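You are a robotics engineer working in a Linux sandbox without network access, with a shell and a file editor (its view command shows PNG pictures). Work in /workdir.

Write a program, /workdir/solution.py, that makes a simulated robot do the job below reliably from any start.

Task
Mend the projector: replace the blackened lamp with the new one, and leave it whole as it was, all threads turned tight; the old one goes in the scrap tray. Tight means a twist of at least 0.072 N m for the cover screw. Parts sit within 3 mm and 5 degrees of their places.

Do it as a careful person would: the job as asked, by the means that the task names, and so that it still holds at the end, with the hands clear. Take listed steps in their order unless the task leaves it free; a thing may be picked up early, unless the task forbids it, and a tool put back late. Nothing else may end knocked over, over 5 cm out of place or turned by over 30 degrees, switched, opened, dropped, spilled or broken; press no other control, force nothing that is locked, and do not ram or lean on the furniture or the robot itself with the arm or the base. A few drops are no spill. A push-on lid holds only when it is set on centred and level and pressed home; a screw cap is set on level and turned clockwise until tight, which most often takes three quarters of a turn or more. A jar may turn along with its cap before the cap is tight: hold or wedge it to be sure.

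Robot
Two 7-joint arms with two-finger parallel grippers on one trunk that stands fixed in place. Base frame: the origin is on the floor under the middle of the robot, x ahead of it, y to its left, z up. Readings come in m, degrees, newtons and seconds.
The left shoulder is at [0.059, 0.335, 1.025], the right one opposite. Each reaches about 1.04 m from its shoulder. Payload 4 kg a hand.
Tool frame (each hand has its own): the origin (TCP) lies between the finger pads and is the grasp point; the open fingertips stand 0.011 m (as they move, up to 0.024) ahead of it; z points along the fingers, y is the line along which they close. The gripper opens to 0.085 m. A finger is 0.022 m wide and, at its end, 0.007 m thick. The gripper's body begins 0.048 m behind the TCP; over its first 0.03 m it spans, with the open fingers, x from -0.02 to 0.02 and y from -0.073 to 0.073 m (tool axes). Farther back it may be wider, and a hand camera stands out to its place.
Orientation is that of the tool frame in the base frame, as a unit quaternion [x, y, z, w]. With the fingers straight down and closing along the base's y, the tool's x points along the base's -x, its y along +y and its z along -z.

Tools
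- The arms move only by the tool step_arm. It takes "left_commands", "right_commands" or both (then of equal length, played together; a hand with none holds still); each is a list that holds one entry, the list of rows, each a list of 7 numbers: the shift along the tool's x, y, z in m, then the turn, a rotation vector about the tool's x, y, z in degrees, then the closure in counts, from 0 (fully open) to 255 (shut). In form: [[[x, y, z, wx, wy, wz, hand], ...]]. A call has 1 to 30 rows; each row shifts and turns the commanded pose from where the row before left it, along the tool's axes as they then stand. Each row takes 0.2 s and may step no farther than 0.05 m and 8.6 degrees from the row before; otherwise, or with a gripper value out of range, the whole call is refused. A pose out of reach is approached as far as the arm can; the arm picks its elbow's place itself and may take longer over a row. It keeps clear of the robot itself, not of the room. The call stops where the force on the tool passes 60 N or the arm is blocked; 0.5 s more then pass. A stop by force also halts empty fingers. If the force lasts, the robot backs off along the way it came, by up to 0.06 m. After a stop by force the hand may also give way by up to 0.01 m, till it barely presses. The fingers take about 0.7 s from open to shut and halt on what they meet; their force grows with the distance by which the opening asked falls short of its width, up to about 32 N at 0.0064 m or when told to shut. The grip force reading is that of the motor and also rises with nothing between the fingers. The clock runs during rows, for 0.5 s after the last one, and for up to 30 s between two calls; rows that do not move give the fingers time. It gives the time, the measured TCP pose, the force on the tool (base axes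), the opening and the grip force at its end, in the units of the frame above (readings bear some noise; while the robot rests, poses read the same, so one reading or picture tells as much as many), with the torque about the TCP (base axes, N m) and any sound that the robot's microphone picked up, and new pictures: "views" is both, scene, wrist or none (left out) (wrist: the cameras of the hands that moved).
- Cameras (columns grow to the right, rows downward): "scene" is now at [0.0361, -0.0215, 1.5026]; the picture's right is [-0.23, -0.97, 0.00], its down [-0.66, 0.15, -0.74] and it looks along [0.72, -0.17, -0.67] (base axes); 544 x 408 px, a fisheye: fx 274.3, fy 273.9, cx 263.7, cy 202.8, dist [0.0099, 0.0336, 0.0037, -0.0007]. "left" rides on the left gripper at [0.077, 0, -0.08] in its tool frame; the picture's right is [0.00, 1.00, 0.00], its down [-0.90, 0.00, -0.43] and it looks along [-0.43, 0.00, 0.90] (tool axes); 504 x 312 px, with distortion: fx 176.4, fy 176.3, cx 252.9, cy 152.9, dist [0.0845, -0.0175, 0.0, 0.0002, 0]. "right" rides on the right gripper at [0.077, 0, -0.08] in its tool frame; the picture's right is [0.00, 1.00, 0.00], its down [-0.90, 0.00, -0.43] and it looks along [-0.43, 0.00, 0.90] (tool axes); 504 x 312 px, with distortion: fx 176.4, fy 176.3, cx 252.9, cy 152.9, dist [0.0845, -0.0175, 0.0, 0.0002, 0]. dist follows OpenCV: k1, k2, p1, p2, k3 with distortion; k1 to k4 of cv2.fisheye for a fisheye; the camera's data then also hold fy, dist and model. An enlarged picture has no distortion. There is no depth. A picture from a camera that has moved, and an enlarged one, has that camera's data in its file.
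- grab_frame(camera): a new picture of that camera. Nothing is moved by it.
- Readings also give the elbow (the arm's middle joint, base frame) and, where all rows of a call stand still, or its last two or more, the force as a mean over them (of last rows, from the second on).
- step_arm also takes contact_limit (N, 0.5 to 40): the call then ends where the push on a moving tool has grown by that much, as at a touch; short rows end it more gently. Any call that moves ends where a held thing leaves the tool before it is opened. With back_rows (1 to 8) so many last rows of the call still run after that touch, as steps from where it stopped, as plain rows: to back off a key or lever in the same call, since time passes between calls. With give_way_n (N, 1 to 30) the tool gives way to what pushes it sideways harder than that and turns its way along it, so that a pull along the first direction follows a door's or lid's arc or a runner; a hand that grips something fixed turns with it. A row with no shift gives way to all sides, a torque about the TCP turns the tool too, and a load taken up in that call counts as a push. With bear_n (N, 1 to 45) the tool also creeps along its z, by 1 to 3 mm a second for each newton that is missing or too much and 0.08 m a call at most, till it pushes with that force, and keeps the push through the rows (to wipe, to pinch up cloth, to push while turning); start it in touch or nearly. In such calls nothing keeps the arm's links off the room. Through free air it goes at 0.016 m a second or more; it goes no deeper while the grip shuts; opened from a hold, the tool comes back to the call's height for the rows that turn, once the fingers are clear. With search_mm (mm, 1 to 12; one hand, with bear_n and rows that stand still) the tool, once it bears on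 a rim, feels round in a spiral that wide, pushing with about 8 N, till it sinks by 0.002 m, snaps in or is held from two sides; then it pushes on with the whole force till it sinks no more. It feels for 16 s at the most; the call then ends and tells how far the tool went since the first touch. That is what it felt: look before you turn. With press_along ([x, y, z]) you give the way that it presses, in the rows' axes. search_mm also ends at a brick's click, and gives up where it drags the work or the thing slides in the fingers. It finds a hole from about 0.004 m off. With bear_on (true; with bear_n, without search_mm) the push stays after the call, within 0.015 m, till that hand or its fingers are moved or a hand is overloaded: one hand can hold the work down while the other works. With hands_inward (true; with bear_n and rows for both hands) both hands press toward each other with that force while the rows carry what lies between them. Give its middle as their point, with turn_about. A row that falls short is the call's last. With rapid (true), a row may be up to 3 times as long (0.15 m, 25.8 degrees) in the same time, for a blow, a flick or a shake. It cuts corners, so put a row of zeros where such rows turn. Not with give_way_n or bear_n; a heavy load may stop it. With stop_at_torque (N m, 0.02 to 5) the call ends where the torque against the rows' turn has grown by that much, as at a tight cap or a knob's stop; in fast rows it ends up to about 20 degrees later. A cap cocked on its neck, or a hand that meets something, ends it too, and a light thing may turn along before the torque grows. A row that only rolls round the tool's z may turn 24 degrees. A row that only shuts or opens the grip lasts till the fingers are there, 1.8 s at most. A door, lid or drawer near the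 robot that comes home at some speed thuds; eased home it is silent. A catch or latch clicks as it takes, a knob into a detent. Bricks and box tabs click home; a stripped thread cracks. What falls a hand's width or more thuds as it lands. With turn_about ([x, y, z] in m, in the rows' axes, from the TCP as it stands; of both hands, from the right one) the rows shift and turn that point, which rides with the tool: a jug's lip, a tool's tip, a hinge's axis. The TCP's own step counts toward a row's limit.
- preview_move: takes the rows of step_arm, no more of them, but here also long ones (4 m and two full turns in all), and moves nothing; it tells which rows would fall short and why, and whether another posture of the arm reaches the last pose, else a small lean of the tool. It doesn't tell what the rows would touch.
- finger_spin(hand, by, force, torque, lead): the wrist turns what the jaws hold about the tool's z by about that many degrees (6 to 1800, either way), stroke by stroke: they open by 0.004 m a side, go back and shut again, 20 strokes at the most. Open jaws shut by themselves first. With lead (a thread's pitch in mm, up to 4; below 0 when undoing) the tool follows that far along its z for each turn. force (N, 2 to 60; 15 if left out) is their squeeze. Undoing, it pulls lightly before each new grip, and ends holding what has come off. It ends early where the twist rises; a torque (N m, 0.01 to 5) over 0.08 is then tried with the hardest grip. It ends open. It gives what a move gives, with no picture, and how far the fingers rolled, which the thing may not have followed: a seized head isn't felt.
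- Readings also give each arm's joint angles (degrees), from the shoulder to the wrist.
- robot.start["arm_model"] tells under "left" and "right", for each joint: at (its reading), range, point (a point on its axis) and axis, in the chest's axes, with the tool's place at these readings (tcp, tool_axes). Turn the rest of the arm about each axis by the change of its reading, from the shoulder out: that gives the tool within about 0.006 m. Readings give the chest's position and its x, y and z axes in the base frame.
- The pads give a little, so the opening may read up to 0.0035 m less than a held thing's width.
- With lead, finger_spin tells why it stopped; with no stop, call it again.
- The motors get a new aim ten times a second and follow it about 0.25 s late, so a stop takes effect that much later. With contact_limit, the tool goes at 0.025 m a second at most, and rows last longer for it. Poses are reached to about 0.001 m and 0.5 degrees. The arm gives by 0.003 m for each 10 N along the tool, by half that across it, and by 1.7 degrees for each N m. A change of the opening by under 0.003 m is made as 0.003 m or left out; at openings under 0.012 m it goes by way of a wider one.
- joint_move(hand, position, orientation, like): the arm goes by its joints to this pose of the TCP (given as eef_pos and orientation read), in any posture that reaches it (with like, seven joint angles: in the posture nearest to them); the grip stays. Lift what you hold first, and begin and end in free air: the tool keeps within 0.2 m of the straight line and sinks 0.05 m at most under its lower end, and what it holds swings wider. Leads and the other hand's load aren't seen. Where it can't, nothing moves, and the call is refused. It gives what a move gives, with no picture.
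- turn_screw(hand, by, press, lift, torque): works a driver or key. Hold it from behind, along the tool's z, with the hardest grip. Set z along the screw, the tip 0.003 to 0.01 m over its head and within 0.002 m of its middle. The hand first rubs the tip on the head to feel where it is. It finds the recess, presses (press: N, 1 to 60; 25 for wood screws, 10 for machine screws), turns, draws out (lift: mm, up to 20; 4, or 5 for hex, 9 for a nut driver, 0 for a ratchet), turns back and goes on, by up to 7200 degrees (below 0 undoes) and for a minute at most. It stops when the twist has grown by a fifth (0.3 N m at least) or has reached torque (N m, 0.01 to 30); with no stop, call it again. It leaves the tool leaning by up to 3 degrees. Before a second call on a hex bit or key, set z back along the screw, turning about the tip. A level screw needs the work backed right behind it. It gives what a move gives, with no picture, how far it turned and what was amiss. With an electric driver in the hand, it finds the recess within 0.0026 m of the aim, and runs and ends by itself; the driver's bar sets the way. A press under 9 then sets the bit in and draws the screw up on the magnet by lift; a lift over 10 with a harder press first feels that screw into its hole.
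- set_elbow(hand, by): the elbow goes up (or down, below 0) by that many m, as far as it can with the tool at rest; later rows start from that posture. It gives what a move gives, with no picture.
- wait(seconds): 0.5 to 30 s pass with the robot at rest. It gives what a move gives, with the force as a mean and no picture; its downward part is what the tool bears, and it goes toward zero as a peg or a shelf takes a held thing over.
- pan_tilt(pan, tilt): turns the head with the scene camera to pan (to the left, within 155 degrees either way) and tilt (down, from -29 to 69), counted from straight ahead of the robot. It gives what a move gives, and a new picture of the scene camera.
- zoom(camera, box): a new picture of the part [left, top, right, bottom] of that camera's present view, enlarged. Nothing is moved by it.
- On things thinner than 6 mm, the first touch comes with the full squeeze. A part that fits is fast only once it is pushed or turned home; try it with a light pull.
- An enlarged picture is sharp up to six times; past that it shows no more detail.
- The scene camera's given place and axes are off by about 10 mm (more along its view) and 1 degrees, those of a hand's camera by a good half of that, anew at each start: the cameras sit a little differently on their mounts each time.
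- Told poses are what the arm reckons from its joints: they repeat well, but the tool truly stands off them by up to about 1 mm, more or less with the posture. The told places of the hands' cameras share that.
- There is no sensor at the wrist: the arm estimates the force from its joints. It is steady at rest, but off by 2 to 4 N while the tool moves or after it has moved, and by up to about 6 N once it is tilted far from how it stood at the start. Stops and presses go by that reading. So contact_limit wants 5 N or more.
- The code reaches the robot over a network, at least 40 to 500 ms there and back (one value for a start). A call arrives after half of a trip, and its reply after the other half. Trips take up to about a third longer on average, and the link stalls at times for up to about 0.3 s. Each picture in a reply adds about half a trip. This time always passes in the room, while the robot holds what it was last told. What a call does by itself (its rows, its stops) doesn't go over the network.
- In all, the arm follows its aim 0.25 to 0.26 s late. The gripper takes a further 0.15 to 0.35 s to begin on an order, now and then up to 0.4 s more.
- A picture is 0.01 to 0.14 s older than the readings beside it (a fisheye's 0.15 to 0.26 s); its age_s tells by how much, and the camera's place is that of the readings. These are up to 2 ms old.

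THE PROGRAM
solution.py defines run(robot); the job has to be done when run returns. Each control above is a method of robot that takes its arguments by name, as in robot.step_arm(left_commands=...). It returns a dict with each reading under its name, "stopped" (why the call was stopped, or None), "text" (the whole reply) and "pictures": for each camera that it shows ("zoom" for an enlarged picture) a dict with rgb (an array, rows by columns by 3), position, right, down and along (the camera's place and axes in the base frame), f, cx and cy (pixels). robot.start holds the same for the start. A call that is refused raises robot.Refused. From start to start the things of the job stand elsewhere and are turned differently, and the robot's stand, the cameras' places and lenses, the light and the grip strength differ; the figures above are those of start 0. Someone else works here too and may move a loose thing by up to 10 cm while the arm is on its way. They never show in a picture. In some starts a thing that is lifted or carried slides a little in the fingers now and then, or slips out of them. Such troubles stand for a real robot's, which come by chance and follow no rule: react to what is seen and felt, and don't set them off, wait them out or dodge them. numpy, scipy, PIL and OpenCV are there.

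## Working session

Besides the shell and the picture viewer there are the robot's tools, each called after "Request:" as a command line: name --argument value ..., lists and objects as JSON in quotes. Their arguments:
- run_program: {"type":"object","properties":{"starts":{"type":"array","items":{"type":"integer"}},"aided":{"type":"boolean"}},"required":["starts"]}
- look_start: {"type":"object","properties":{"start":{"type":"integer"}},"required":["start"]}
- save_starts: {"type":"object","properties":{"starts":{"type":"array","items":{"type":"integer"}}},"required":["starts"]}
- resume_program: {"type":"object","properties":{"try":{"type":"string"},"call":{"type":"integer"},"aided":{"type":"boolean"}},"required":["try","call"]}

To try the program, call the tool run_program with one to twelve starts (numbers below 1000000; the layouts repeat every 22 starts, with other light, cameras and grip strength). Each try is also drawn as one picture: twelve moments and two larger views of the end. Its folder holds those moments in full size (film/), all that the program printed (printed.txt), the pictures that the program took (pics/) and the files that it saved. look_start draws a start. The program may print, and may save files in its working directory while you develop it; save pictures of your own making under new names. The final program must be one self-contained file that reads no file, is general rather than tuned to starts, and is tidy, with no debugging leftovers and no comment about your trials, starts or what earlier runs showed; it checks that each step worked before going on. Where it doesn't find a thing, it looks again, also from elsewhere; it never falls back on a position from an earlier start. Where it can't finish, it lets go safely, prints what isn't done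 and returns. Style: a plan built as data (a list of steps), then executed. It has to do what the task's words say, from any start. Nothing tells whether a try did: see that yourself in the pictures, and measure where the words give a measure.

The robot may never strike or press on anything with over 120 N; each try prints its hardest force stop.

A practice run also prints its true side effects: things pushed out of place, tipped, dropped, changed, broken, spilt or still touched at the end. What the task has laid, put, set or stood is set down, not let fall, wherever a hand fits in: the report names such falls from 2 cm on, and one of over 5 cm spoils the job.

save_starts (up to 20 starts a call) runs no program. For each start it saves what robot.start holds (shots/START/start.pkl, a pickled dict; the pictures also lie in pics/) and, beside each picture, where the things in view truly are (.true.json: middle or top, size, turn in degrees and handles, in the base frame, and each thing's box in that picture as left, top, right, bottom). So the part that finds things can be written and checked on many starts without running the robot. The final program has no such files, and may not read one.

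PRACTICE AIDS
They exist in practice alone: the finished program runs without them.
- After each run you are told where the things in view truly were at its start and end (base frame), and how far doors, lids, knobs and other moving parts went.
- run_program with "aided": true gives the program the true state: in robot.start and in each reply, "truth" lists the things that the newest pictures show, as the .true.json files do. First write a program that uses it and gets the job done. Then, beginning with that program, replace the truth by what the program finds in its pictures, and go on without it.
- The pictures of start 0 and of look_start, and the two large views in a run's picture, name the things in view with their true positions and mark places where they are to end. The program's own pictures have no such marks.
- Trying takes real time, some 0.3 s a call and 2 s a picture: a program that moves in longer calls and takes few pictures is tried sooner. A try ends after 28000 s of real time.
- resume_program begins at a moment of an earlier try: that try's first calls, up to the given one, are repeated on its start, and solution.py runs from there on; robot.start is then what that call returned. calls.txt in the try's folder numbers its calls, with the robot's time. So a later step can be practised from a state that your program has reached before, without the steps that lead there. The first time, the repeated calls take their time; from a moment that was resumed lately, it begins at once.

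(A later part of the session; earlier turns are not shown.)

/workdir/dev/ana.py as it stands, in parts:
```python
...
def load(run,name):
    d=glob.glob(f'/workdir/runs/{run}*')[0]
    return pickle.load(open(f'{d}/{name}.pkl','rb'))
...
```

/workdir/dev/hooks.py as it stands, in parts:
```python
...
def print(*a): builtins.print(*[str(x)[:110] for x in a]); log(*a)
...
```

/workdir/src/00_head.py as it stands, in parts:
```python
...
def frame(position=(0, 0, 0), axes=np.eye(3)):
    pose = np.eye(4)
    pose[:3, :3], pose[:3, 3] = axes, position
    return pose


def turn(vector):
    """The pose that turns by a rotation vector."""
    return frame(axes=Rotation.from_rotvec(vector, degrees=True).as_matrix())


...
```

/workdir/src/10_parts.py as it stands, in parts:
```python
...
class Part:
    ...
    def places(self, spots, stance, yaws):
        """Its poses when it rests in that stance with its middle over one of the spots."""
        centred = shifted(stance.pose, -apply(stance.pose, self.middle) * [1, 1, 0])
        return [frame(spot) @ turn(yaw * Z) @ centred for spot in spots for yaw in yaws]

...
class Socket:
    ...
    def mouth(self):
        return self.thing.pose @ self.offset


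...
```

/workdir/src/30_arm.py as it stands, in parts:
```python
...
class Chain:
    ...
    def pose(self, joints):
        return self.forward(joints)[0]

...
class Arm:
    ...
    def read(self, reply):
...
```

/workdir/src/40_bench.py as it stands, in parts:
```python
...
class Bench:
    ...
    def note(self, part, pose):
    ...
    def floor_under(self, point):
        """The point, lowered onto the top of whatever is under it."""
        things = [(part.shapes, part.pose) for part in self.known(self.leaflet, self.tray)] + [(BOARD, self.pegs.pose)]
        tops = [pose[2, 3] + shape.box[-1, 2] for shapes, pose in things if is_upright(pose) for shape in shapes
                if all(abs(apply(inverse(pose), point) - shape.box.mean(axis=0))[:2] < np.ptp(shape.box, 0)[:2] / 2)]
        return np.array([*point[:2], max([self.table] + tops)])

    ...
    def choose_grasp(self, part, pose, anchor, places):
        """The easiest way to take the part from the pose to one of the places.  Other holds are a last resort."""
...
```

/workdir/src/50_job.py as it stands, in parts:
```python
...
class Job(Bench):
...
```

```bash
cd /workdir; sed -n 261,520p src/50_job.py; cat src/60_plan.py
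```

```text
        if screw.pose is None and not self.holder(screw):
            self.search(screw)

    def take_screw(self, screw, anchor, places):
        """Pinch the screw by its head, unless it is in a hand already, and return the arm."""
        def plan():
            return cheapest([self.choose_grasp(screw, screw.pose, anchor, places)],
                            "no hand can take the screw to its place")

        if self.holder(screw):
            return self.holder(screw)
        socket = screw.socket
        _, arm, grasp, _ = self.approach(socket.thing if socket else screw, plan, lambda at: short_of(at.pose))
        if socket:
            expected = screw.centre
            self.check_socket(arm, screw)
            grasp = shifted(grasp, screw.centre - expected)
        arm.open_to(BY_HEAD.opening)
        arm.move(shifted(grasp, 0.015 * Z))
        arm.settle(shifted(grasp, 0.008 * Z))
        if not arm.touch_down(0.02) or not arm.is_at(grasp, 0.003, 3):
            raise Trouble("the fingertips do not come down beside the screw")
        higher = (arm.pose - grasp)[2, 3]
        arm.open_to(0)
        if not 0.006 < arm.opening < BY_HEAD.opening - 0.002:
            raise Trouble("the fingers did not get the screw")
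        grasp, grip = arm.pose, inverse(arm.pose) @ shifted(screw.pose, higher * Z)
        if socket is screw.hole:
            self.note_table(self.table + higher)
        arm.held, arm.hold, arm.grip = screw, BY_HEAD, shifted(grip, -grip[1, 3] * Y)
        screw.origin, screw.pose, screw.socket = screw.pose, None, None
        if arm.feel_to(shifted(grasp, 0.012 * (Z + screw.origin[:3, 2] * [1, 1, 0])), 0.002, 8):
            arm.held, screw.pose, screw.socket = None, screw.origin, socket
            arm.feel_to(grasp)
            raise HeldFast("the screw is still held fast")
        return arm

    def let_screw_go(self, arm):
        """Open the fingers, and draw back to where the camera sees the place."""
        hand, screw = arm.pose, arm.give_up()
        arm.open_to(BY_HEAD.opening + 0.002)
        arm.feel_to(shifted(hand, 0.01 * Z), 0.002)
        arm.move(short_of(hand))
        arm.open_to(FULL_OPENING)
        return screw

    def insert_screw(self, arm, socket):
        """Lower the held screw into the socket; where it meets the rim, try a little to the side."""
        def plan():
            return cheapest([self.choose_place(arm, arm.held, BY_HEAD, arm.grip, socket.thing, socket.places)],
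                            "no way to bring the screw to its place")

        place = self.approach(socket.thing, plan, lambda option: short_of(option.pose @ inverse(arm.grip))).pose
        mouth = self.see(arm, MOUTH, socket.mouth)
        if mouth.score > SURE_MATCH:
            place = shifted(place, (mouth.pose - socket.mouth)[:3, 3])
        hand = shifted(place @ inverse(arm.grip), (0.009 - socket.rise) * Z)
        arm.move(shifted(hand, 0.006 * Z))
        for trial in TRIALS:
            arm.settle(shifted(hand, MM * apply(turn(bearing(hand[:3, 0]) * Z), trial)))
            arm.touch_down(0.018)
            if arm.height_over(place) + socket.rise < 0.0048:
                break
            arm.move(shifted(arm.pose, 0.004 * Z))
        else:
            raise Trouble("the screw does not go into its hole")
        self.let_screw_go(arm).socket = socket
        self.confirm(arm, socket.thing)

    def lay_screw(self, screw):
        """Lay the screw down anew, so that the next grip can stand it in its peg."""
        goals = [self.pegs.pose @ place for place in screw.peg.places]
        on_its_head = screw.is_round(screw.origin if self.holder(screw) else screw.pose)
        places = self.halfway_places(screw, screw.TOPPLING if on_its_head else screw.ON_ITS_SIDE, lambda _: goals)
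        arm = self.take_screw(screw, None, places)
        place = cheapest([self.choose_place(arm, screw, BY_HEAD, arm.grip, None, places)], "no place for the screw")
        self.go(arm, shifted(place.pose @ inverse(arm.grip), 0.025 * Z))
        if not arm.touch_down(0.05):
            self.bad_spots.append(place.pose[:3, 3])
            raise Trouble("the screw does not rest on the table")
        self.let_screw_go(arm)

    def move_screw(self, screw, goal):
        """Bring the screw into the goal socket.  One that has fallen over is first stood in its peg."""
        for _ in range(6):
            self.find_screw(screw)
            if screw.socket is goal:
                return
            socket = goal if is_upright(screw.origin if self.holder(screw) else screw.pose) else screw.peg
            if screw.socket or self.can_carry(screw, socket.thing, socket.places):
                arm = self.take_screw(screw, socket.thing, socket.places)
                self.insert_screw(arm, socket)
                self.check_socket(self.at_work, screw)
            else:
                self.lay_screw(screw)
        raise Trouble("the screw cannot be stood up")

    def slots_of(self, screw):
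        """Look into the screw's head, and return the bearing of its slots."""
        match = self.see(self.look_into(screw.hole), CROSS, screw.hole.mouth, range(0, 90, 6))
        if match.score < 0.3:
            raise Trouble("the slots of the screw cannot be made out")
        return yaw_of(inverse(self.projector.pose) @ match.pose)

    def is_driven(self, screw, way):
        if way * screw.driven < ENOUGH_TURN:
            before, screw.slots = screw.slots, self.slots_of(screw)
            if before is not None:
                screw.driven += way * (wrapped(way * (screw.slots - before) - 30, 90) + 30)
        return way * screw.driven >= ENOUGH_TURN

    def spin(self, screw, way, strokes):
        """Turn the screw with the fingertips.  Returns its height over its seat, and whether they kept hold of it."""
        def plan():
            hole, options = self.hole_of(screw), []
            for arm, tilt in product(self.arms, np.arange(0, 12, 0.5)):
                hand = pointing(arm.bearing_to(hole), tilt, 180)
                hand = shifted(hand, hole - fingertips_ahead(0) * hand[:3, 2])
                options.append(Option(arm.strain(hand) + arm.strain(shifted(hand, 0.012 * Z)) + 5 * tilt, arm, hand))
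            return cheapest(options, "no hand reaches the screw")

        def feel(pose):
            """The height at which the shut fingertips touch something near the pose."""
            arm.open_to(0)
            arm.move(shifted(pose, 0.013 * Z))
            if not arm.touch_down(0.025):
                raise Trouble("the cover is not where it was seen")
            touched = arm.pose[2, 3]
            arm.move(shifted(pose, 0.013 * Z))
            return touched

        _, arm, hand, _ = self.approach(self.projector, plan, lambda at: at.arm.drawn_in(shifted(at.pose, 0.035 * Z)))
        top = feel(shifted(hand, 0.021 * unit(apply(self.projector.pose, COVER_TOP * Z) - self.hole_of(screw))))
        arm.move(shifted(hand, 0.013 * Z))
        if screw.seated is None:
            screw.seated = feel(hand) - top
        screw.slots, screw.driven = None, 0
        over_cover = 0.0009 - 0.005 * np.hypot(*hand[:2, 2])
        grasp = shifted(hand, (top + over_cover - hand[2, 3]) * Z) @ turn(way * STROKE / 2 * Z)
        arm.open_to(0.017)
        arm.roll_to(grasp, way)
        arm.feel_to(shifted(grasp, MM * Z), 0.002)
        arm.settle(grasp)
        for angle in strokes:
            arm.open_to(0)
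            if arm.opening > 0.003:
                arm.roll_to(grasp @ turn(-way * angle * Z), -way)
            kept_hold = arm.opening > 0.003
            arm.open_to(0.017)
            arm.roll_to(grasp, way)
            if not kept_hold:
                break
        arm.move(shifted(grasp, 0.012 * Z))
        arm.roll_to(hand, -way)
        height = feel(hand) - top - screw.seated
        arm.move(arm.drawn_in(shifted(hand, 0.035 * Z)))
        arm.open_to(FULL_OPENING)
        return height, kept_hold

    def driver_over(self, arm, screw, heading, lift):
        """The pose of a hand with that heading whose driver stands upright, that far over the screw."""
        hand = pointing(heading, 68)
        hand = turn(swing_between(hand[:3, :3] @ arm.grip[:3, 2], Z)) @ hand
        return shifted(hand, self.hole_of(screw) + (HEAD_HEIGHT + lift) * Z - apply(hand, arm.grip[:3, 3]))

    def short_of_cover(self, arm, heading):
        """The pose in which a hand with that heading has a good look at the cover."""
        hand = pointing(heading, 35)
        eye = apply(self.projector.pose, COVER_TOP * Z) - 0.2 * hand[:3, 2]
        return shifted(hand, eye - apply(hand, arm.mount[:3, 3]))

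    def swing_room(self, arm, screw, gateway, entry):
        """The headings that the hand can go round to from the entry, in rising order, and the joints at each."""
        def is_clear(heading):
            hand = self.driver_over(arm, screw, heading, 0)
            boxes = apply(hand, [shape.box for shape in HAND])
            return (arm.side * apply(hand, -WRIST_TO_TCP * Z)[1] > -0.15 and arm.posture(hand).reach < 0.72
                    and clearance(boxes, obstacles) > 0.002)

        obstacles, lookout, room = self.obstacles(), self.short_of_cover(arm, entry), {}
        way_in = line(arm.chain.pose(gateway), lookout, 0.02)
        way_in += line(lookout, self.driver_over(arm, screw, entry, 0), 0.01)
        course = arm.chain.course(gateway, way_in, 5)
        for step in (-3, 3) if len(course) == len(way_in) else ():
            headings = list(takewhile(is_clear, entry + step * np.arange(40)))
            poses = (self.driver_over(arm, screw, heading, 0) for heading in headings)
            room.update(zip(headings, arm.chain.course(course[-1], poses, 5)))
        return np.array(sorted(room)), np.array([room[heading] for heading in sorted(room)])

    def best_swing(self, arm, screw, way, lead):
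        """The swing that takes the driver into the slots and farthest on, with the least haste in the joints."""
        radial, swings = arm.bearing_to(self.hole_of(screw)), []
        aligned = radial + wrapped(yaw_of(self.projector.pose) + screw.slots + BIT_OFFSET - radial, 90)
        for gateway, offset in product(GATEWAYS, (0, -25, 25)):
            pose = arm.chain.pose(gateway)
            entry = radial + bearing(pose[:3, 2]) - arm.bearing_to(pose[:3, 3]) + offset
            headings, joints = self.swing_room(arm, screw, gateway, entry)
            for fits in aligned + np.array([-90, 0, 90]) if len(headings) else ():
                start, end = np.clip([fits - way * lead, fits + way * min(45, 65 - lead)], *headings[[0, -1]])
                if way * (fits - start) > -3 and way * (end - fits) > 8:
                    haste = abs(np.diff(joints[abs(2 * headings - start - end) < abs(end - start) + 6], axis=0)).max()
                    merit = way * (end - fits) + min(way * (fits - start), 10) - haste - 0.02 * abs(start - entry)
                    swings.append(Swing(merit, gateway, entry, start, end - start))
        if not swings:
            raise Trouble("there is no room to swing the driver round the screw")
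        return max(swings, key=lambda swing: swing.merit)

    def drive(self, arm, screw, way, lead):
        """Set the upright driver on the screw, rub its tip into the recess, and swing the hand round it."""
        def go_round(heading):
            arm.play(arm.rows(arc(arm.pose, self.hole_of(screw), wrapped(heading - bearing(arm.pose[:3, 2])), 5)))

        arm.check_grip()
        _, gateway, entry, start, angle = self.best_swing(arm, screw, way, lead)
        expected, lookout = self.projector.pose, self.short_of_cover(arm, entry)
        arm.turn_joints(gateway)
        arm.move(lookout)
        self.confirm(arm, self.projector)
        if not (is_near(expected, self.projector.pose, 0.012, 10) and arm.is_at(lookout, 0.02, 6)):
            raise Trouble("the projector is not where it was seen")
        arm.move(self.driver_over(arm, screw, entry, 0.025))
        try:
            go_round(start)
            arm.check_grip()
            arm.move(self.driver_over(arm, screw, start, 0.008))
            arm.settle(self.driver_over(arm, screw, start, 0.004))
            pressing = arm.pressing(6)
            arm.touch_down(0.01, 5)
            tip = apply(arm.pose, arm.grip[:3, 3])
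            rub = [shifted(arm.pose, MM * apply(turn(start * Z), at)) for at in RUB]
            arm.play(arm.still() * 2 + arm.rows(rub), **pressing)
            swing = arc(arm.pose, tip, angle, 2.5)
            arm.play(arm.rows(swing[:len(arm.chain.course(arm.joints, swing, 2))]), **pressing)
            arm.play(arm.rows(arc(arm.pose, tip, -way * 5, 2.5)))
        finally:
            arm.feel_to(shifted(arm.pose, 0.012 * Z), 0.002, 30)
            arm.move(shifted(arm.pose, 0.02 * Z))
            go_round(entry)
            arm.move(lookout)


# ---------------------------------------------------------------------------------------------------- the plan

Step = namedtuple("Step", "task action arguments")
ATTEMPTS = 4

PLAN = [
    Step("set up the hand cameras", Job.get_ready, ()),
    Step("find the projector, the scrap tray, the screwdriver, the new lamp and the pegs", Job.survey, ()),
    Step("slide the projector within reach", Job.bring_projector_near, ()),
    Step("stand the new lamp within reach", Job.stand_ready, ("new_lamp",)),
    Step("break the cover screws loose", Job.drive_screws, (LOOSEN,)),
    Step("undo the first screw", Job.undo_screw, (0,)),
    Step("stand the first screw in its peg", Job.park_screw, (0,)),
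    Step("undo the second screw", Job.undo_screw, (1,)),
    Step("stand the second screw in its peg", Job.park_screw, (1,)),
    Step("take the cover off", Job.set_aside, ("cover",)),
    Step("take the heat shield off", Job.set_aside, ("shield",)),
    Step("put the blackened lamp in the scrap tray", Job.scrap_old_lamp, ()),
    Step("fit the new lamp", Job.fit_part, ("new_lamp",)),
    Step("put the heat shield back", Job.fit_part, ("shield",)),
    Step("put the cover back", Job.fit_part, ("cover",)),
    Step("put the first screw back and run it in", Job.run_screw_in, (0,)),
    Step("put the second screw back and run it in", Job.run_screw_in, (1,)),
    Step("tighten the cover screws", Job.drive_screws, (TIGHTEN,)),
    Step("take the hands clear", Job.withdraw, ()),
]

RETREAT = [
    Step("lift the hands", Job.recover, ()),
    Step("put away what is held", Job.put_away, ()),
    Step("empty the hands", Job.empty_hands, ()),
    Step("take the hands clear", Job.withdraw, ()),
]


def perform(job, step, refused):
    """Carry the step out, beginning it anew after a mishap, and tell whether it got done."""
    trouble = None
    for _ in range(ATTEMPTS):
        try:
            if trouble:
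                job.recover()
            step.action(job, *step.arguments)
            return True
        except (Trouble, refused) as mishap:
            trouble = mishap
    print(f"Could not {step.task}: {trouble}.")
    return False


def run(robot):
    job = Job(robot)
    for number, step in enumerate(PLAN):
        if not perform(job, step, robot.Refused):
            for measure in RETREAT:
                perform(job, measure, robot.Refused)
            print("Not done: " + "; ".join(left.task for left in PLAN[number:-1]) + ".")
            return
    print("The projector is mended.")
```

```bash
cd /workdir; cat dev/hooks.py; cat build.sh resume.sh smoke.sh lg.sh; cat dev/x12.py; cat dev/c5.py; cat dev/tour.py
```

```text
# ======== DEV HOOKS
import builtins, time, os, traceback
from PIL import Image
np.set_printoptions(precision=4,suppress=True,linewidth=200)
T0=time.time(); STATE={'t':0,'truth':{},'n':0,'calls':0,'last':{}}
def log(*a):
    with open('log.txt','a') as f: builtins.print('%5.0f c%d'%(STATE['t'],STATE['calls']),*a,file=f)
def print(*a): builtins.print(*[str(x)[:110] for x in a]); log(*a)
class Proxy:
    def __init__(s,r): s.r=r; s.start=r.start; s.Refused=r.Refused
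    def __getattr__(s,n):
        f=getattr(s.r,n)
        def g(**k):
            try: r=f(**k)
            except s.Refused as e: log('    REFUSED',n,str(e)[:150]); raise
            STATE['calls']+=1; STATE['t']=r.get('t',STATE['t'])
            if 't' in r and 'left_eef_pos' in r: STATE['last']=r
            if r.get('truth'):
                STATE['truth']={}
                for t in r['truth']:
                    if 'centre' in t: STATE['truth'].setdefault(t['name'],[]).append(t)
            if n=='step_arm':
                h='left' if 'left_commands' in k else 'right'
                ex=' | '.join(l for l in r['text'].split('\n') if not l.startswith(('left_','right_','t:','chest','head','right joints','left joints','stopped')))
                o={a:b for a,b in k.items() if 'commands' not in a and a!='press_along'}
                if VERBOSE or STATE.get('more',0)>0 or r['stopped'] or ex.strip() or 'bear_n' in k:
                    log('   ',h,len(k[h+'_commands'][0]),o,r[h+'_eef_pos'],'F',r[h+'_contact_force'],'T',r[h+'_ft_torque'][2],'w',r[h+'_gripper_width'],'g',r[h+'_grip_force'],'j',[round(a) for a in r[h+'_joint angles']],(r['stopped'] or '')[:70],ex[:200])
            if n=='step_arm': STATE['more']=2 if 'bear_n' in k and len(k[h+'_commands'][0])>10 else STATE.get('more',0)-1
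            if n=='joint_move': log('    JOINT_MOVE',r[k['hand']+'_joint angles'])
            if n=='set_elbow': log('    ELBOW',STATE['j'][k['hand']],r[k['hand']+'_joint angles'],r['stopped'])
            if 'left_joint angles' in r: STATE['j']={h:r[h+'_joint angles'] for h in('left','right')}
            if n=='preview_move': log('    preview',r['text'][:120])
            if n=='zoom': STATE['pic']=r['pictures']['zoom']
            return r
        return g
VERBOSE=False
TN={'projector':('projector',(-.0595,0,.0028)),'new lamp':('lamp',(0,0,.0285)),'blackened lamp':('blackened lamp',(0,0,.0285)),'scrap tray':('scrap tray',(0,0,.0125)),'screwdriver':('stubby screwdriver',(-.0028,0,.0477)),'heat shield':('heat shield',(0,0,.033)),'cover':('lamp cover',(0,0,.0358))}
def versus(part,pose):
    if pose is not None and part.name=='pair of pegs' and 'projector board' in STATE['truth']:
        b=STATE['truth']['projector board'][0]; return 'err %s yaw %.1f/%s'%(((pose[:3,3]-apply(frame([*b['centre'][:2],.76])@turn(b['yaw']*Z),[.0722,.085,0]))*1000).round(1),yaw_of(pose),b['yaw'])
    if pose is not None and part.name=='cover screw':
        c=apply(pose,-.00175*Z); return 'tilt %.0f axis %.0f true %s'%(angle_between(pose[:3,2],Z),bearing(pose[:3,2]),[(((c-t['centre'])*1000).round(1).tolist(),t['yaw'],t['tilt']) for t in STATE['truth'].get('cover screw',[]) if t['tilt']>10 or distance(t['centre'],c)<.02])
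    if pose is None or part.name not in TN: return ''
    n,c=TN[part.name]; t=STATE['truth'].get(n)
    if not t: return 'no truth'
    t=t[0]; return 'err %s yaw %.1f/%s tilt %.1f/%s'%(((apply(pose,c)-t['centre'])*1000).round(1),wrapped(yaw_of(pose)),t['yaw'],angle_between(pose[:3,2],Z),t['tilt'])
def keep(view,shapes,pose,tag):
    im=view.raw.copy(); STATE['n']+=1
    if pose is not None:
        for t,_,px,n in outline(view,shapes,pose,5):
            for u in px:
                if abs(u)<3000: cv2.circle(im,(int(round(u.real)),int(round(u.imag))),0,(0,255,0),-1)
    n='v%03d_%s'%(STATE['n'],tag.replace(' ','')); Image.fromarray(im).save(n+'.jpg',quality=90)
    import pickle; pickle.dump(dict(pic=view.pic,hand=view.hand,camera=view.camera,pose=pose,truth=STATE['truth']),open(n+'.pkl','wb')); return n[:4]
_vi=View.__init__
def vi(s,p,h,m): _vi(s,p,h,m); s.raw=p['rgb']; s.pic=p; STATE['view']=s
View.__init__=vi
_loc=locate
def locate(view,shapes,*a):
    m=_loc(view,shapes,*a); STATE['loc']=(view,shapes,m); return m
_fit=fit
def fit(views,*a,**k):
    m=_fit(views,*a,**k); STATE.setdefault('fits',[]).append(m.score); return m
def wrap(cls,name,after=None,before=None):
    f=getattr(cls,name)
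    def g(s,*a,**k):
        if before: before(s,*a)
        r=f(s,*a,**k)
        if after: after(s,r,*a)
        return r
    setattr(cls,name,g)
def a_ex(s,m,arm,part,guess,*a):
    v,sh,_=STATE['loc']; log('  examine',arm.name,part.name,keep(v,sh,m.pose,part.name),'score %.2f'%m.score,m.pose[:3,3],'d %.2f'%distance(v.eye,m.pose[:3,3]),versus(part,m.pose))
wrap(Bench,'examine',a_ex)
def b_cg(arm): STATE['grip']=arm.grip; STATE['fits']=[]
def a_cg(arm,r):
    v=STATE['view']; D=inverse(STATE['grip'])@arm.grip; p=arm.held
    log('  grip',p.name,keep(v,p.shapes,v.hand@arm.grip,'grip'),'sc %.2f'%max(STATE['fits']),'moved',((arm.grip-STATE['grip'])[:3,3]*1000).round(1),'turn',turn_of(arm.grip@inverse(STATE['grip'])).round(1),'w',arm.opening,'new',versus(p,v.hand@arm.grip))
wrap(Arm,'check_grip',a_cg,b_cg)
wrap(Head,'calibrate',lambda s,r,sh,p:log('  head',keep(STATE['view'],[],None,'head'),(s.mount[:3,3]*1000).round(1),turn_of(s.mount).round(2),'%.2f'%STATE['fits'][-1]))
wrap(Bench,'check_seat',lambda s,r,arm,part:log('  seat',part.name,keep(STATE['view'],part.shapes,part.pose,'seat'),np.round(STATE['fits'][-3:],2),versus(part,part.pose)))
wrap(Job,'best_swing',lambda s,r,arm,screw,way,lead:log('  swing',arm.name,s.screws.index(screw),'radial %.0f'%arm.bearing_to(s.hole_of(screw)),'gate',GATEWAYS.index(r.gateway),'merit %.0f entry %.0f start %.0f angle %.0f'%(r.merit,r.entry,r.start,r.angle),'w',arm.opening,'tilt %.0f'%angle_between(s.driver_over(arm,screw,0,0)[:3,2],-Z)))
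wrap(Arm,'calibrate',lambda s,r:log('  mount',s.name,((inverse(CAMERA_MOUNT)@s.mount)[:3,3]*1000).round(1),turn_of(inverse(CAMERA_MOUNT)@s.mount).round(2),'%.2f'%STATE['fits'][-1]))
_si=sightings
def sightings(views,part,*a):
    t=time.time(); r=_si(views,part,*a); log('  sightings',part.name,'%.1fs'%(time.time()-t),keep(views[-1],part.shapes,r[0].pose if r else None,'wide'),[(round(m.score,2),apply(m.pose,part.middle).round(3).tolist()) for m in r[:3]],versus(part,r[0].pose) if r else ''); return r
def hand(arm,p): return '%s %s tilt %.0f posture %s'%(arm.name,p[:3,3],angle_between(p[:3,2],-Z),np.round(arm.posture(p),3))
_ap=Bench.approach
def ap(s,thing,plan,look):
    def p():
        o=plan(); log('  plan',thing.name,'cost %.1f'%o.cost,hand(o.arm,o.pose if not o.arm.held else o.pose@inverse(o.arm.grip))); return o
    return _ap(s,thing,p,look)
Bench.approach=ap
wrap(Bench,'take',lambda s,arm,part,*a:log('  taken',part.name,'w',arm.opening,'g',STATE['last'][arm.name+'_grip_force'],'j',STATE['last'][arm.name+'_joint angles']))
wrap(Bench,'free_places',lambda s,r,part,*a:log('  spots',keep(STATE['view'],[],None,'spots'),len(r),list(dict.fromkeys(tuple(apply(p,part.middle)[:2].round(2).tolist()) for p in r))))
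wrap(Bench,'push_home',lambda s,r,arm,home,p:log('  home',((arm.pose@arm.grip-home)[:3,3]*1000).round(1)),lambda s,arm,home,p:log('  touched',((arm.pose@arm.grip-home)[:3,3]*1000).round(1),hand(arm,arm.pose)))
def tscrew(job,screw):
    h=job.hole_of(screw); return [(t['yaw'],t['tilt'],t['foot_top_z'][1],((np.array(t['centre'])-h)[:2]*1000).round(1).tolist()) for t in STATE['truth'].get('cover screw',[]) if distance(t['centre'][:2],h[:2])<.02]
def a_sl(s,r,screw):
    v,sh,m=STATE['loc']; log('  slots',s.screws.index(screw),keep(v,sh,m.pose,'slots'),'score %.2f'%m.score,'bearing %.1f'%((r+yaw_of(s.projector.pose))%90),'off',((m.pose[:2,3]-s.hole_of(screw)[:2])*1000).round(1),'true',[t[0]%90 for t in tscrew(s,screw)],tscrew(s,screw))
wrap(Job,'slots_of',a_sl)
wrap(Job,'spin',lambda s,r,screw,way,st:log('  spin',s.screws.index(screw),way,len(st),'height %.1f hold %s seated %.1f'%(r[0]*1000,r[1],screw.seated*1000)))
def tscrews(at): return [(((np.array(t['centre'])-at)*1000).round(1).tolist(),t['yaw'],t['tilt']) for t in STATE['truth'].get('cover screw',[]) if distance(t['centre'],at)<.03]
def a_sh(s,m,arm,shapes,pose,*a):
    if shapes is CROSS: return
    v,sh,_=STATE['loc']; tag='head' if shapes is HEAD_TOP else 'mouth'; log('  '+tag,keep(v,sh,m.pose,tag),'score %.2f'%m.score,'off',((m.pose-pose)[:3,3]*1000).round(1),'true',tscrews(apply(m.pose,-.00175*Z)))
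wrap(Job,'see',a_sh)
wrap(Bench,'note_table',None,lambda s,h:log('  table %.4f was %.4f'%(h,s.table)))
wrap(Job,'take_screw',lambda s,arm,*a:log('  pinched w',arm.opening,'g',STATE['last'][arm.name+'_grip_force'],hand(arm,arm.pose)))
_td=Arm.touch_down
def td(arm,*a):
    r=_td(arm,*a); j=STATE['job']
    if isinstance(arm.held,Screw):
        P=arm.pose@arm.grip; log('  screw at',[((P-k.mouth)[:3,3]*1000).round(1).tolist() for k in(arm.held.hole,arm.held.peg) if distance(P[:3,3],k.mouth[:3,3])<.03],'tilt %.1f'%angle_between(P[:3,2],Z))
    return r
Arm.touch_down=td
import pickle,base64,zlib
PARTS=['projector','leaflet','tray','driver','new_lamp','old_lamp','shield','cover','pegs']
class Pk(pickle.Pickler):
    def persistent_id(s,o):
        j=STATE['job']
        if o is j.arms[0].robot: return 'robot'
        for n in PARTS:
            if o is getattr(j,n): return n
        for i,a in enumerate(j.arms):
            if o is a: return 'arm%d'%i
        for n in list(globals()):
            if n.startswith('BY_') and o is globals()[n]: return n
        for i,c in enumerate(j.screws):
            for k,v in(('',c),('.hole',c.hole),('.peg',c.peg)):
                if o is v: return 'screws[%d]%s'%(i,k)
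def snapshot(job,name):
    import io
    d=dict(job={k:v for k,v in vars(job).items() if k not in PARTS+['arms','parts','screws','head']},head=job.head.mount,screws=[{k:v for k,v in vars(s).items() if k in('socket','slots','driven','seated','pose','origin','lost_at')} for s in job.screws],
      arms=[{k:({a:b for a,b in v.items() if a!='rgb'} if k=='lens' else v) for k,v in vars(a).items() if k!='chain'} for a in job.arms],
      parts={n:{k:v for k,v in vars(getattr(job,n)).items() if k in('pose','origin','lost_at','give')} for n in PARTS},calls=STATE['calls'],v=1)
    f=io.BytesIO(); Pk(f).dump(d); open('snap_%s_c%d.pkl'%(name,STATE['calls']),'wb').write(f.getvalue())
def restore(job,blob):
    import io
    class U(pickle.Unpickler):
        def persistent_load(s,n): return job.arms[0].robot if n=='robot' else job.arms[int(n[3])] if n.startswith('arm') else globals()[n] if n.startswith('BY_') else eval('job.'+n,dict(job=job))
    d=U(io.BytesIO(blob)).load(); vars(job).update(d['job']); job.head.mount=d['head']
    for s,v in zip(job.screws,d['screws']): vars(s).update(v)
    for a,v in zip(job.arms,d['arms']): vars(a).update(v)
    for n,v in d['parts'].items(): vars(getattr(job,n)).update(v)
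    STATE['calls']=d['calls']
    for c in job.screws:
        if c.socket: c.pose=c.socket.thing.pose@c.socket.places[0]
        elif c.pose is None and not job.holder(c) and d.get('v',0)<1 and globals().get('LOST_IN'): c.lost_at=getattr(c,LOST_IN).mouth[:3,3]
MODEL={'arm_model': {'left': {'at': [-12.52, 21.29, -35.29, 82.82, 12.2, 79.58, 156.92], 'range': [[-175.0, 175.0], [-126.0, 126.0], [-175.0, 175.0], [2.0, 145.0], [-175.0, 175.0], [-117.0, 117.0], [-175.0, 175.0]], 'point': [[0.06, 0.33, -0.1284], [0.0588, 0.3352, 0.0], [0.132, 0.358, 0.196], [0.2043, 0.3688, 0.3934], [0.3908, 0.2824, 0.3577], [0.4866, 0.2414, 0.3389], [0.4869, 0.2407, 0.1715]], 'axis': [[0.0, 0.0, -1.0], [-0.2168, 0.9762, 0.0], [0.3544, 0.0787, 0.9318], [0.3486, 0.9135, -0.2098], [0.9052, -0.3862, -0.1775], [0.3921, 0.9199, -0.0019], [0.0024, -0.003, -1.0]], 'slides': [False, False, False, False, False, False, False], 'tcp': [0.4873, 0.2403, 0.0294], 'tool_axes': [[-1.0, 0.0001, -0.0024], [0.0001, 1.0, -0.0031], [0.0024, -0.003, -1.0]]}, 'right': {'at': [1.68, 16.34, -32.42, 79.4, 8.65, 86.79, 146.54], 'range': [[-175.0, 175.0], [-126.0, 126.0], [-175.0, 175.0], [2.0, 145.0], [-175.0, 175.0], [-117.0, 117.0], [-175.0, 175.0]], 'point': [[0.06, -0.33, -0.1284], [0.0602, -0.3354, 0.0], [0.1195, -0.34, 0.2019], [0.1752, -0.333, 0.4047], [0.3452, -0.2127, 0.3938], [0.4333, -0.1542, 0.3878], [0.433, -0.154, 0.2203]], 'axis': [[0.0, 0.0, 1.0], [-0.0293, 0.9996, 0.0], [-0.2811, -0.0082, -0.9596], [-0.5389, 0.8287, 0.1508], [-0.8322, -0.5516, 0.0569], [-0.5524, 0.8336, 0.0006], [0.001, 0.0, 1.0]], 'slides': [False, False, False, False, False, False, False], 'tcp': [0.4329, -0.154, 0.0783], 'tool_axes': [[-1.0, -0.0014, 0.001], [-0.0014, 1.0, 0.0], [-0.001, 0.0, -1.0]]}}}
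RESUME=None; EXPERIMENT=None
_ji=Job.__init__
def ji(s,robot):
    if RESUME:
        r=robot.pan_tilt(pan=0,tilt=45); r.update(MODEL); r['pictures'].update(left=None,right=None); robot.start=r
    _ji(s,robot); STATE['job']=s
    if RESUME:
        restore(s,zlib.decompress(base64.b64decode(RESUME))); STATE['calls']+=1
        for a in s.arms: a.read(r)
Job.__init__=ji
_run=run
def run(robot):
    global PLAN
    def mk(i,st):
        def act(job,*a):
            log('STEP',i,st.task,'real %.0f'%(time.time()-T0)); snapshot(job,'%02d'%i)
            try: getattr(job,st.action.__name__)(*a)
            except (Trouble,robot.Refused) as e: log('TROUBLE',e,[f.name for f in traceback.extract_tb(e.__traceback__) if f.name!='g'][1:]); snapshot(job,'trouble'); raise
        return st._replace(action=act)
    PLAN=[mk(i,s) for i,s in enumerate(PLAN) if KEEP(i)]
    try:
        _run(Proxy(robot))
        if EXPERIMENT: EXPERIMENT(STATE['job'])
    except Exception as e: log(traceback.format_exc()); builtins.print('CRASH',repr(e)[:100])
    log('END real %.0f'%(time.time()-T0))
KEEP=lambda i:True
#!/bin/bash
# ./build.sh final | ./build.sh dev ['extra python']
cd /workdir; cat src/*.py > solution.py
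if [ "$1" = dev ]; then cat dev/hooks.py >> solution.py; echo -e "$2" >> solution.py; fi
python3 -m py_compile solution.py && wc -l solution.py
#!/bin/bash
# resume.sh SNAPFILE 'extra python' : dev build that restores the snapshot
cd /workdir; b=$(python3 -c "import zlib,base64,sys;print(base64.b64encode(zlib.compress(open('$1','rb').read())).decode())")
n=$(basename $1 | sed -E 's/snap_0?([0-9]+)_.*/\1/'); case $n in snap*) n=99;; esac
./build.sh dev "RESUME='$b'\nKEEP=lambda i:i>=$n\n$2"
#!/bin/bash
mkdir -p /tmp/smoke; cd /tmp/smoke; rm -f *; python3 -m pyflakes /workdir/solution.py 2>/dev/null | grep -i undefined; python3 - <<'PY'
import runpy,pickle
class R:
    start=pickle.load(open('/workdir/shots/0/start.pkl','rb'))
    class Refused(Exception): pass
    def __getattr__(s,n):
        def f(**k): raise SystemExit('smoke ok: first call '+n)
        return f
runpy.run_path('/workdir/solution.py')['run'](R())
PY
#!/bin/bash
# lg.sh RUN START FROMPATTERN [grep -v pattern] [head]
sed -n "/$3/,\$p" /workdir/runs/$1_start$2/log.txt | grep -Ev "${4:-sightings}" | sed -E 's/ stopped in row ([0-9]+) \((left|right) hand\): the force on the tool.*/ TOUCH \1/; s/  +/ /g' | cut -c1-${W:-190} | head -${5:-60}
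def EXPERIMENT(job):
    rng=np.random.default_rng(SEED); s=job.screws[WHICH]
    def back():
        def act(job):
            try: job.move_screw(s,s.peg)
            except Trouble as e: log('TROUBLE',e,[f.name for f in traceback.extract_tb(e.__traceback__) if f.name!='g'][1:]); snapshot(job,'trouble'); raise
        return perform(job,Step('back',act,()),job.arms[0].robot.Refused)
    if not back(): return
    for k in range(DROPS):
        log('DROP',k); snapshot(job,'drop')
        try:
            arm=job.take_screw(s,job.projector,s.hole.places); u=rng.uniform(0,1.)
            p=(1-u)*s.peg.mouth[:3,3]+u*s.hole.mouth[:3,3]; p[2]=job.table+.25
            job.go(arm,frame(p,arm.pose[:3,:3]))
            arm.give_up(); arm.closure=180; arm.play([[*(arm.pose[:3,:3].T@[0,.03,0]).round(4).tolist(),0,0,0,180]]*(1+k%3)); arm.read(arm.robot.wait(seconds=2))
        except Trouble as e: log('TROUBLE',e)
        log('DROPPED at',s.lost_at); job.recover(); snapshot(job,'dropped')
        if not back(): log('FAILED'); return
        log('RECOVERED')
exec(open('/workdir/dev/tour.py').read())
job=load_snap('/workdir/runs/053_start19/snap_trouble_c335.pkl'); s=job.screws[1]
t=time.time(); sp=job.spots_near(s.lost_at); print(len(sp),time.time()-t,np.round(sp[:6],3))
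for yaw in range(0,360,30):
    P=s.places([[.65,-.329,.748]],s.ON_ITS_SIDE,[yaw])[0]; t=time.time(); o=job.choose_grasp(s,P,job.pegs,s.peg.places)
    print(yaw,round(o.cost,1),o.arm and (o.arm.name,round(angle_between(o.pose[:3,2],-Z))),round(time.time()-t,1))
P=s.places([[.65,-.329,.748]],s.ON_ITS_HEAD,[0])[0]
print(job.choose_grasp(s,P,job.pegs,s.peg.places).cost)
for st in(s.ON_ITS_SIDE,s.TOPPLING):
    t=time.time(); o=job.choose_grasp(s,P,None,s.places([[.6,-.35,.74]],st,EVERY_WAY)); print(o.cost,o.arm and angle_between(o.pose[:3,2],-Z),time.time()-t)
exec(open('/workdir/dev/off.py').read())
exec(compile(open('/workdir/src/40_bench.py').read(),'b','exec')); exec(compile(open('/workdir/src/50_job.py').read(),'j','exec'))
class Fake:
    start=pickle.load(open('/workdir/shots/0/start.pkl','rb'))
def load_tour(f):
    T=pickle.load(open(f,'rb'))
    for t in T:
        vs=[]
        for d in t['views']:
            v=View(d['pic'],d['hand'],inverse(d['hand'])@d['camera']); v.raw=d['pic']['rgb']; v.in_the_way=[(fingers(0.085),v.hand)]; vs.append(v)
        t['views']=vs
    truth={}
    for t in T: truth.update(t['truth'])
    return T,truth
def true_proj(truth):
    c=truth['lamp cover'][0]; return frame([*c['centre'][:2],.8072])@turn(c['yaw']*Z)
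def load_snap(f):
    import io
    job=Job(Fake); PARTS=['projector','leaflet','tray','driver','new_lamp','old_lamp','shield','cover','pegs']
    class U(pickle.Unpickler):
        def persistent_load(s,n): return Fake if n=='robot' else job.arms[int(n[3])] if n.startswith('arm') else globals()[n] if n.startswith('BY_') else eval('job.'+n,dict(job=job))
    d=U(open(f,'rb')).load(); vars(job).update(d['job']); job.head.mount=d['head']
    for s,v in zip(job.screws,d['screws']): vars(s).update({k:x for k,x in v.items() if k!='hole'})
    for a,v in zip(job.arms,d['arms']): vars(a).update(v)
    for n,v in d['parts'].items(): vars(getattr(job,n)).update(v)
    return job
```

```bash
cd /workdir; cat dev/off.py | head -30; time python3 dev/c5.py; cat dev/b6.py
```

```text
import sys,glob,pickle,time
for f in sorted(glob.glob('/workdir/src/[0123]*.py')): exec(compile(open(f).read(),f,'exec'))
from PIL import Image
np.set_printoptions(precision=4,suppress=True,linewidth=160)
def LV(f):
    d=pickle.load(open(f,'rb')); v=View(d['pic'],d['hand'],inverse(d['hand'])@d['camera']); v.raw=d['pic']['rgb']; v.pose=d['pose']; v.truth=d['truth']; v.name=f.split('runs/')[1][:-4]; v.in_the_way=[(fingers(0.085),v.hand)]; return v
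def draw(v,shapes,pose,k=1):
    im=cv2.resize(v.raw,None,fx=k,fy=k,interpolation=cv2.INTER_CUBIC)
    for t,_,px,n in outline(v,shapes,pose,5):
        for u in px:
            if abs(u)<3000: cv2.circle(im,(int(round((u.real+.5)*k-.5)),int(round((u.imag+.5)*k-.5))),0 if k==1 else 1,(0,255,0),-1)
    return im
def crop(v,im,pose,mid,r,k):
    c=(v.project(apply(pose,mid))+.5)*k; r=int(r); im=cv2.copyMakeBorder(im,r,r,r,r,cv2.BORDER_CONSTANT); return im[int(c.imag):int(c.imag)+2*r,int(c.real):int(c.real)+2*r]
def mont(ims,n,name='m'):
    h=max(i.shape[0] for i in ims); w=max(i.shape[1] for i in ims); M=np.zeros((h*((len(ims)+n-1)//n),w*n,3),np.uint8)
    for i,im in enumerate(ims): M[h*(i//n):h*(i//n)+im.shape[0],w*(i%n):w*(i%n)+im.shape[1]]=im
    Image.fromarray(M).save(f'/workdir/pics/{name}.png')
def true_lamp(v,name='lamp'):
    t=v.truth.get(name)
    if not t: return None
    t=t[0]
    if t['tilt']<10: return frame(np.array(t['centre'])-.0285*Z)
def tune(make,g,views,poses,slack,steps=(.6,.3,.15)):
    g=np.array(g,float)
    def sc(g,poses):
        t=0
        for v,P in zip(views,poses):
            for tint,_,px,n in outline(v,make(g),P,2):
                ok=v.shows(px,2); s=agreement(pick_up_pixels(v.slope(tint,1.2),px),n,tint)[ok]; t+=np.sqrt(np.maximum(s,0)).mean()*ok.sum()**.5 if ok.any() else 0
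110 0.7527310848236084 [[ 0.72  -0.351  0.748]
 [ 0.69  -0.381  0.748]
 [ 0.75  -0.381  0.748]
 [ 0.69  -0.321  0.748]
 [ 0.75  -0.321  0.748]
 [ 0.66  -0.351  0.748]]
0 2.6 ('right', 0) 0.1
30 2.6 ('right', 0) 0.2
60 2.6 ('right', 0) 0.2
90 2.6 ('right', 0) 0.3
120 2.7 ('right', 0) 0.3
150 3.8 ('right', 0) 0.2
180 inf None 0.1
210 3.9 ('right', 0) 0.2
240 2.7 ('right', 0) 0.3
270 2.6 ('right', 0) 0.3
300 2.6 ('right', 0) 0.3
330 2.6 ('right', 0) 0.2
inf
inf None 0.2015669345855713
3.689729463608143 0.00011459665254114654 0.20955538749694824
exec(open('/workdir/dev/tour.py').read())
LAY=pickle.load(open('/workdir/dev/lay.pkl','rb')); done=set()
for d in sorted(glob.glob('/workdir/runs/04[79]_*')):
    n=int(d.split('start')[1])
    if n in done: continue
    done.add(n)
    job=load_snap(sorted(glob.glob(d+'/snap_0[2-5]*'))[-1]); b=LAY[n%22]['projector board']
    job.pegs.pose=frame([*b['centre'][:2],.76])@turn(b['yaw']*Z)@frame([.0722,.085,0]); out=[]; t=time.time()
    for screw in job.screws:
        opts=[]
        for arm,(rank,lean) in product(job.arms,enumerate(BY_HEAD.leans)):
            grip=inverse(pinch(BY_HEAD.height*Z,-screw.hole.rise,0,lean))
            a,b=job.over_socket(arm,screw.hole,grip),job.over_socket(arm,screw.peg,grip)
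            opts.append((round(a.cost+b.cost+.4*rank,1),arm.name,lean,round(a.cost,1),round(b.cost,1),round(arm.posture(a.pose).twist),round(arm.posture(b.pose).twist),round(arm.strain(job.short_of_socket(b)),1)))
        out.append(min(opts))
    print(n,'%.1fs'%(time.time()-t),str(out).replace('np.float64',''))
real	0m4.725s
user	0m4.736s
sys	0m0.074s
```

```bash
cd /workdir; cat > dev/b6.py <<'EOF'
exec(open('/workdir/dev/tour.py').read())
LAY=pickle.load(open('/workdir/dev/lay.pkl','rb'))
def job_of(n):
    job=Job(Fake); L=LAY[n]; c=L['lamp cover']; b=L['projector board']
    job.note(job.projector,frame([*c['centre'][:2],.8072])@turn(c['yaw']*Z))
    job.note(job.pegs,frame([*b['centre'][:2],.76])@turn(b['yaw']*Z)@frame([.0722,.085,0]))
    t=L['scrap tray']; job.tray.pose=frame([*t['centre'][:2],.74])@turn(t['yaw']*Z)
    return job
if __name__=='__main__':
  for n in range(22):
    job=job_of(n); out=[]
    for s in job.screws:
        a=job.choose_grasp(s,s.pose,job.pegs,s.peg.places)
        s.socket=s.peg; s.pose=job.pegs.pose@s.peg.places[0]
        b=job.choose_grasp(s,s.pose,job.projector,s.hole.places)
        s.socket=None; res=[]
        mid=(s.peg.mouth[:3,3]+s.hole.mouth[:3,3])/2
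        spot=job.floor_under(mid+[0,0.0,0])
        if spot[2]>.77: spot=job.floor_under(s.peg.mouth[:3,3]+[-.04,-.03,0])
        for yaw in range(0,360,45):
            P=s.places([spot],s.ON_ITS_SIDE,[yaw])[0]; res.append(job.choose_grasp(s,P,job.pegs,s.peg.places).cost)
        out.append('%s %.1f | %s %.1f | z%.3f %s'%(a.arm and a.arm.name,a.cost,b.arm and b.arm.name,b.cost,spot[2],' '.join('%3.0f'%r for r in res)))
    print(n,job.pegs.pose[:2,3].round(2),' || '.join(out),flush=True)
EOF
time python3 dev/b6.py
```

```text
0 [ 0.77 -0.31] right 4.3 | right 2.8 | z0.748   4   4   4   4   6   5   4   4 || right 4.3 | right 2.8 | z0.748   4   4   7   5   7   5   4   4
1 [0.9  0.28] left 5.3 | left 3.9 | z0.748   3   3   3   3 inf   3   3   3 || left 6.2 | left 4.8 | z0.748   3   3   3   3 inf   3   3   3
2 [ 0.74 -0.24] right 4.3 | right 2.8 | z0.748   4   4   4   3   5   5   3   4 || right 4.3 | right 2.8 | z0.748   3   3   4   3   5   5   3   3
3 [ 0.8  -0.34] right 4.3 | right 2.8 | z0.748   4   4   4   4   7   5   4   4 || right 4.3 | right 2.8 | z0.748   3   3   3   3 inf   4   3   3
4 [ 0.82 -0.32] right 4.3 | right 2.8 | z0.748   5   5   4   4   6   5   4   4 || right 4.3 | right 2.8 | z0.748   4   4   4   4   7   5   3   4
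5 [ 0.78 -0.32] right 4.3 | right 2.8 | z0.748   4   4   4   4   6   5   4   4 || right 4.3 | right 2.8 | z0.748   4   4   3   6   8   5   3   4
6 [ 0.77 -0.23] right 4.3 | right 2.8 | z0.748   5   5   4   4   5   5   3   4 || right 4.8 | right 3.3 | z0.748   5   7   5   4   6   5   4   4
7 [ 0.77 -0.32] right 4.3 | right 2.8 | z0.748   4   4   4   4   6   5   4   4 || right 4.3 | right 2.8 | z0.748   4   4   6   5   8   5   4   4
8 [ 0.74 -0.31] right 4.3 | right 2.8 | z0.748   4   4   4   4   6   5   4   4 || right 4.3 | right 2.8 | z0.748   3   3   3   5   5   5   3   3
9 [ 0.75 -0.23] right 4.3 | right 2.8 | z0.748   4   4   4   4   6   4   4   4 || right 4.3 | right 2.8 | z0.748   3   3   3   6   5   5   3   3
10 [0.92 0.31] left 5.4 | left 4.0 | z0.748   4   3   3   3 inf   4   3   3 || left 6.6 | left 5.2 | z0.748   3   3   3   3 inf   3   3   3
11 [ 0.75 -0.28] right 4.3 | right 2.8 | z0.748   4   4   5   4   6   5   4   4 || right 4.3 | right 2.8 | z0.748   4   4 inf   4   6   5   4   4
12 [ 0.77 -0.34] right 4.3 | right 2.8 | z0.748   4   4   4   4   6   5   4   4 || right 4.3 | right 2.8 | z0.748   3   3   3   4   8   4   3   3
13 [ 0.74 -0.22] right 5.1 | right 3.6 | z0.760 inf inf inf   4   6   5   4   4 || right 5.0 | right 3.6 | z0.748   5   6 inf   3   5   5   3   4
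14 [ 0.81 -0.35] right 4.3 | right 2.8 | z0.748   4   4   4   4   6   5   4   4 || right 4.3 | right 2.8 | z0.748   3   3   3   4   6   4   3   3
15 [ 0.75 -0.29] right 4.3 | right 2.8 | z0.748   3   3   3   3   6   5   3   3 || right 4.3 | right 2.8 | z0.748   3   3   3   5   7   4   3   3
16 [0.92 0.29] left 5.6 | left 4.0 | z0.748 inf   4   4   4 inf   4   3   4 || left 6.6 | left 5.1 | z0.748   4   3   3   7 inf   3   3   3
17 [ 0.77 -0.33] right 4.3 | right 2.8 | z0.748   4   4   4   4   6   5   4   4 || right 4.3 | right 2.8 | z0.748   4   4   4   5   8   5   4   4
18 [ 0.76 -0.24] right 4.3 | right 2.8 | z0.748   4   4   4   3   5   5   3   4 || right 4.3 | right 2.8 | z0.748   3   3   3   3   4   5   3   3
19 [ 0.75 -0.33] right 4.3 | right 2.8 | z0.748   3   3   3   3   8   4   3   3 || right 4.3 | right 2.8 | z0.748   3   3   3   4   7   4   3   3
20 [ 0.74 -0.45] right 4.3 | right 2.8 | z0.748   4   3   4   3   7   4   3   3 || right 4.3 | right 2.8 | z0.748   3   3   7   4   8   4   3   3
21 [ 0.75 -0.22] right 4.6 | right 3.1 | z0.748   6   6 inf   4   5   5   4   4 || right 4.9 | right 3.4 | z0.748   5 inf inf   4   6   5   4   4
real	1m32.801s
user	1m32.191s
sys	0m0.081s
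```

```bash
cd /workdir; ./resume.sh runs/053_start19/snap_trouble_c335.pkl 'SEED=1;WHICH=1;DROPS=5'; cat dev/x12.py >> solution.py; python3 -m py_compile solution.py
```

```text
2143 solution.py
```

Request:
resume_program --try "053_start19" --call 335 --aided true

```text
start 19: the program ran to its end; ended at 1820 s after 585 calls; force stops 0; side effects: none; picture: runs/055_start19/film.png
truly, at the start (base frame, m): projector middle [0.599, 0.03, 0.81], turned -111.0 degrees; lamp middle [0.824, -0.186, 0.768], turned 0.0 degrees; lamp cover middle [0.577, -0.026, 0.843], turned -111.0 degrees; scrap tray top [0.712, 0.265, 0.744], turned -92.0 degrees
truly, at the end (base frame, m): projector middle [0.598, 0.03, 0.81], turned -112.0 degrees; lamp middle [0.824, -0.186, 0.768], turned 0.0 degrees; lamp cover middle [0.576, -0.025, 0.843], turned -112.0 degrees; cover screw middle [0.751, -0.306, 0.759], turned -17.0 degrees; cover screw middle [0.662, -0.31, 0.753], turned -104.0 degrees; scrap tray top [0.712, 0.265, 0.744], turned -92.0 degrees; projector board middle [0.667, -0.255, 0.75], turned -90.0 degrees; scrap tray middle [0.712, 0.265, 0.752], turned -92.0 degrees; stubby screwdriver middle [0.671, -0.194, 0.764], turned -91.0 degrees
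The projector is mended.
Could not back: no hand can take the screw to its place.
```

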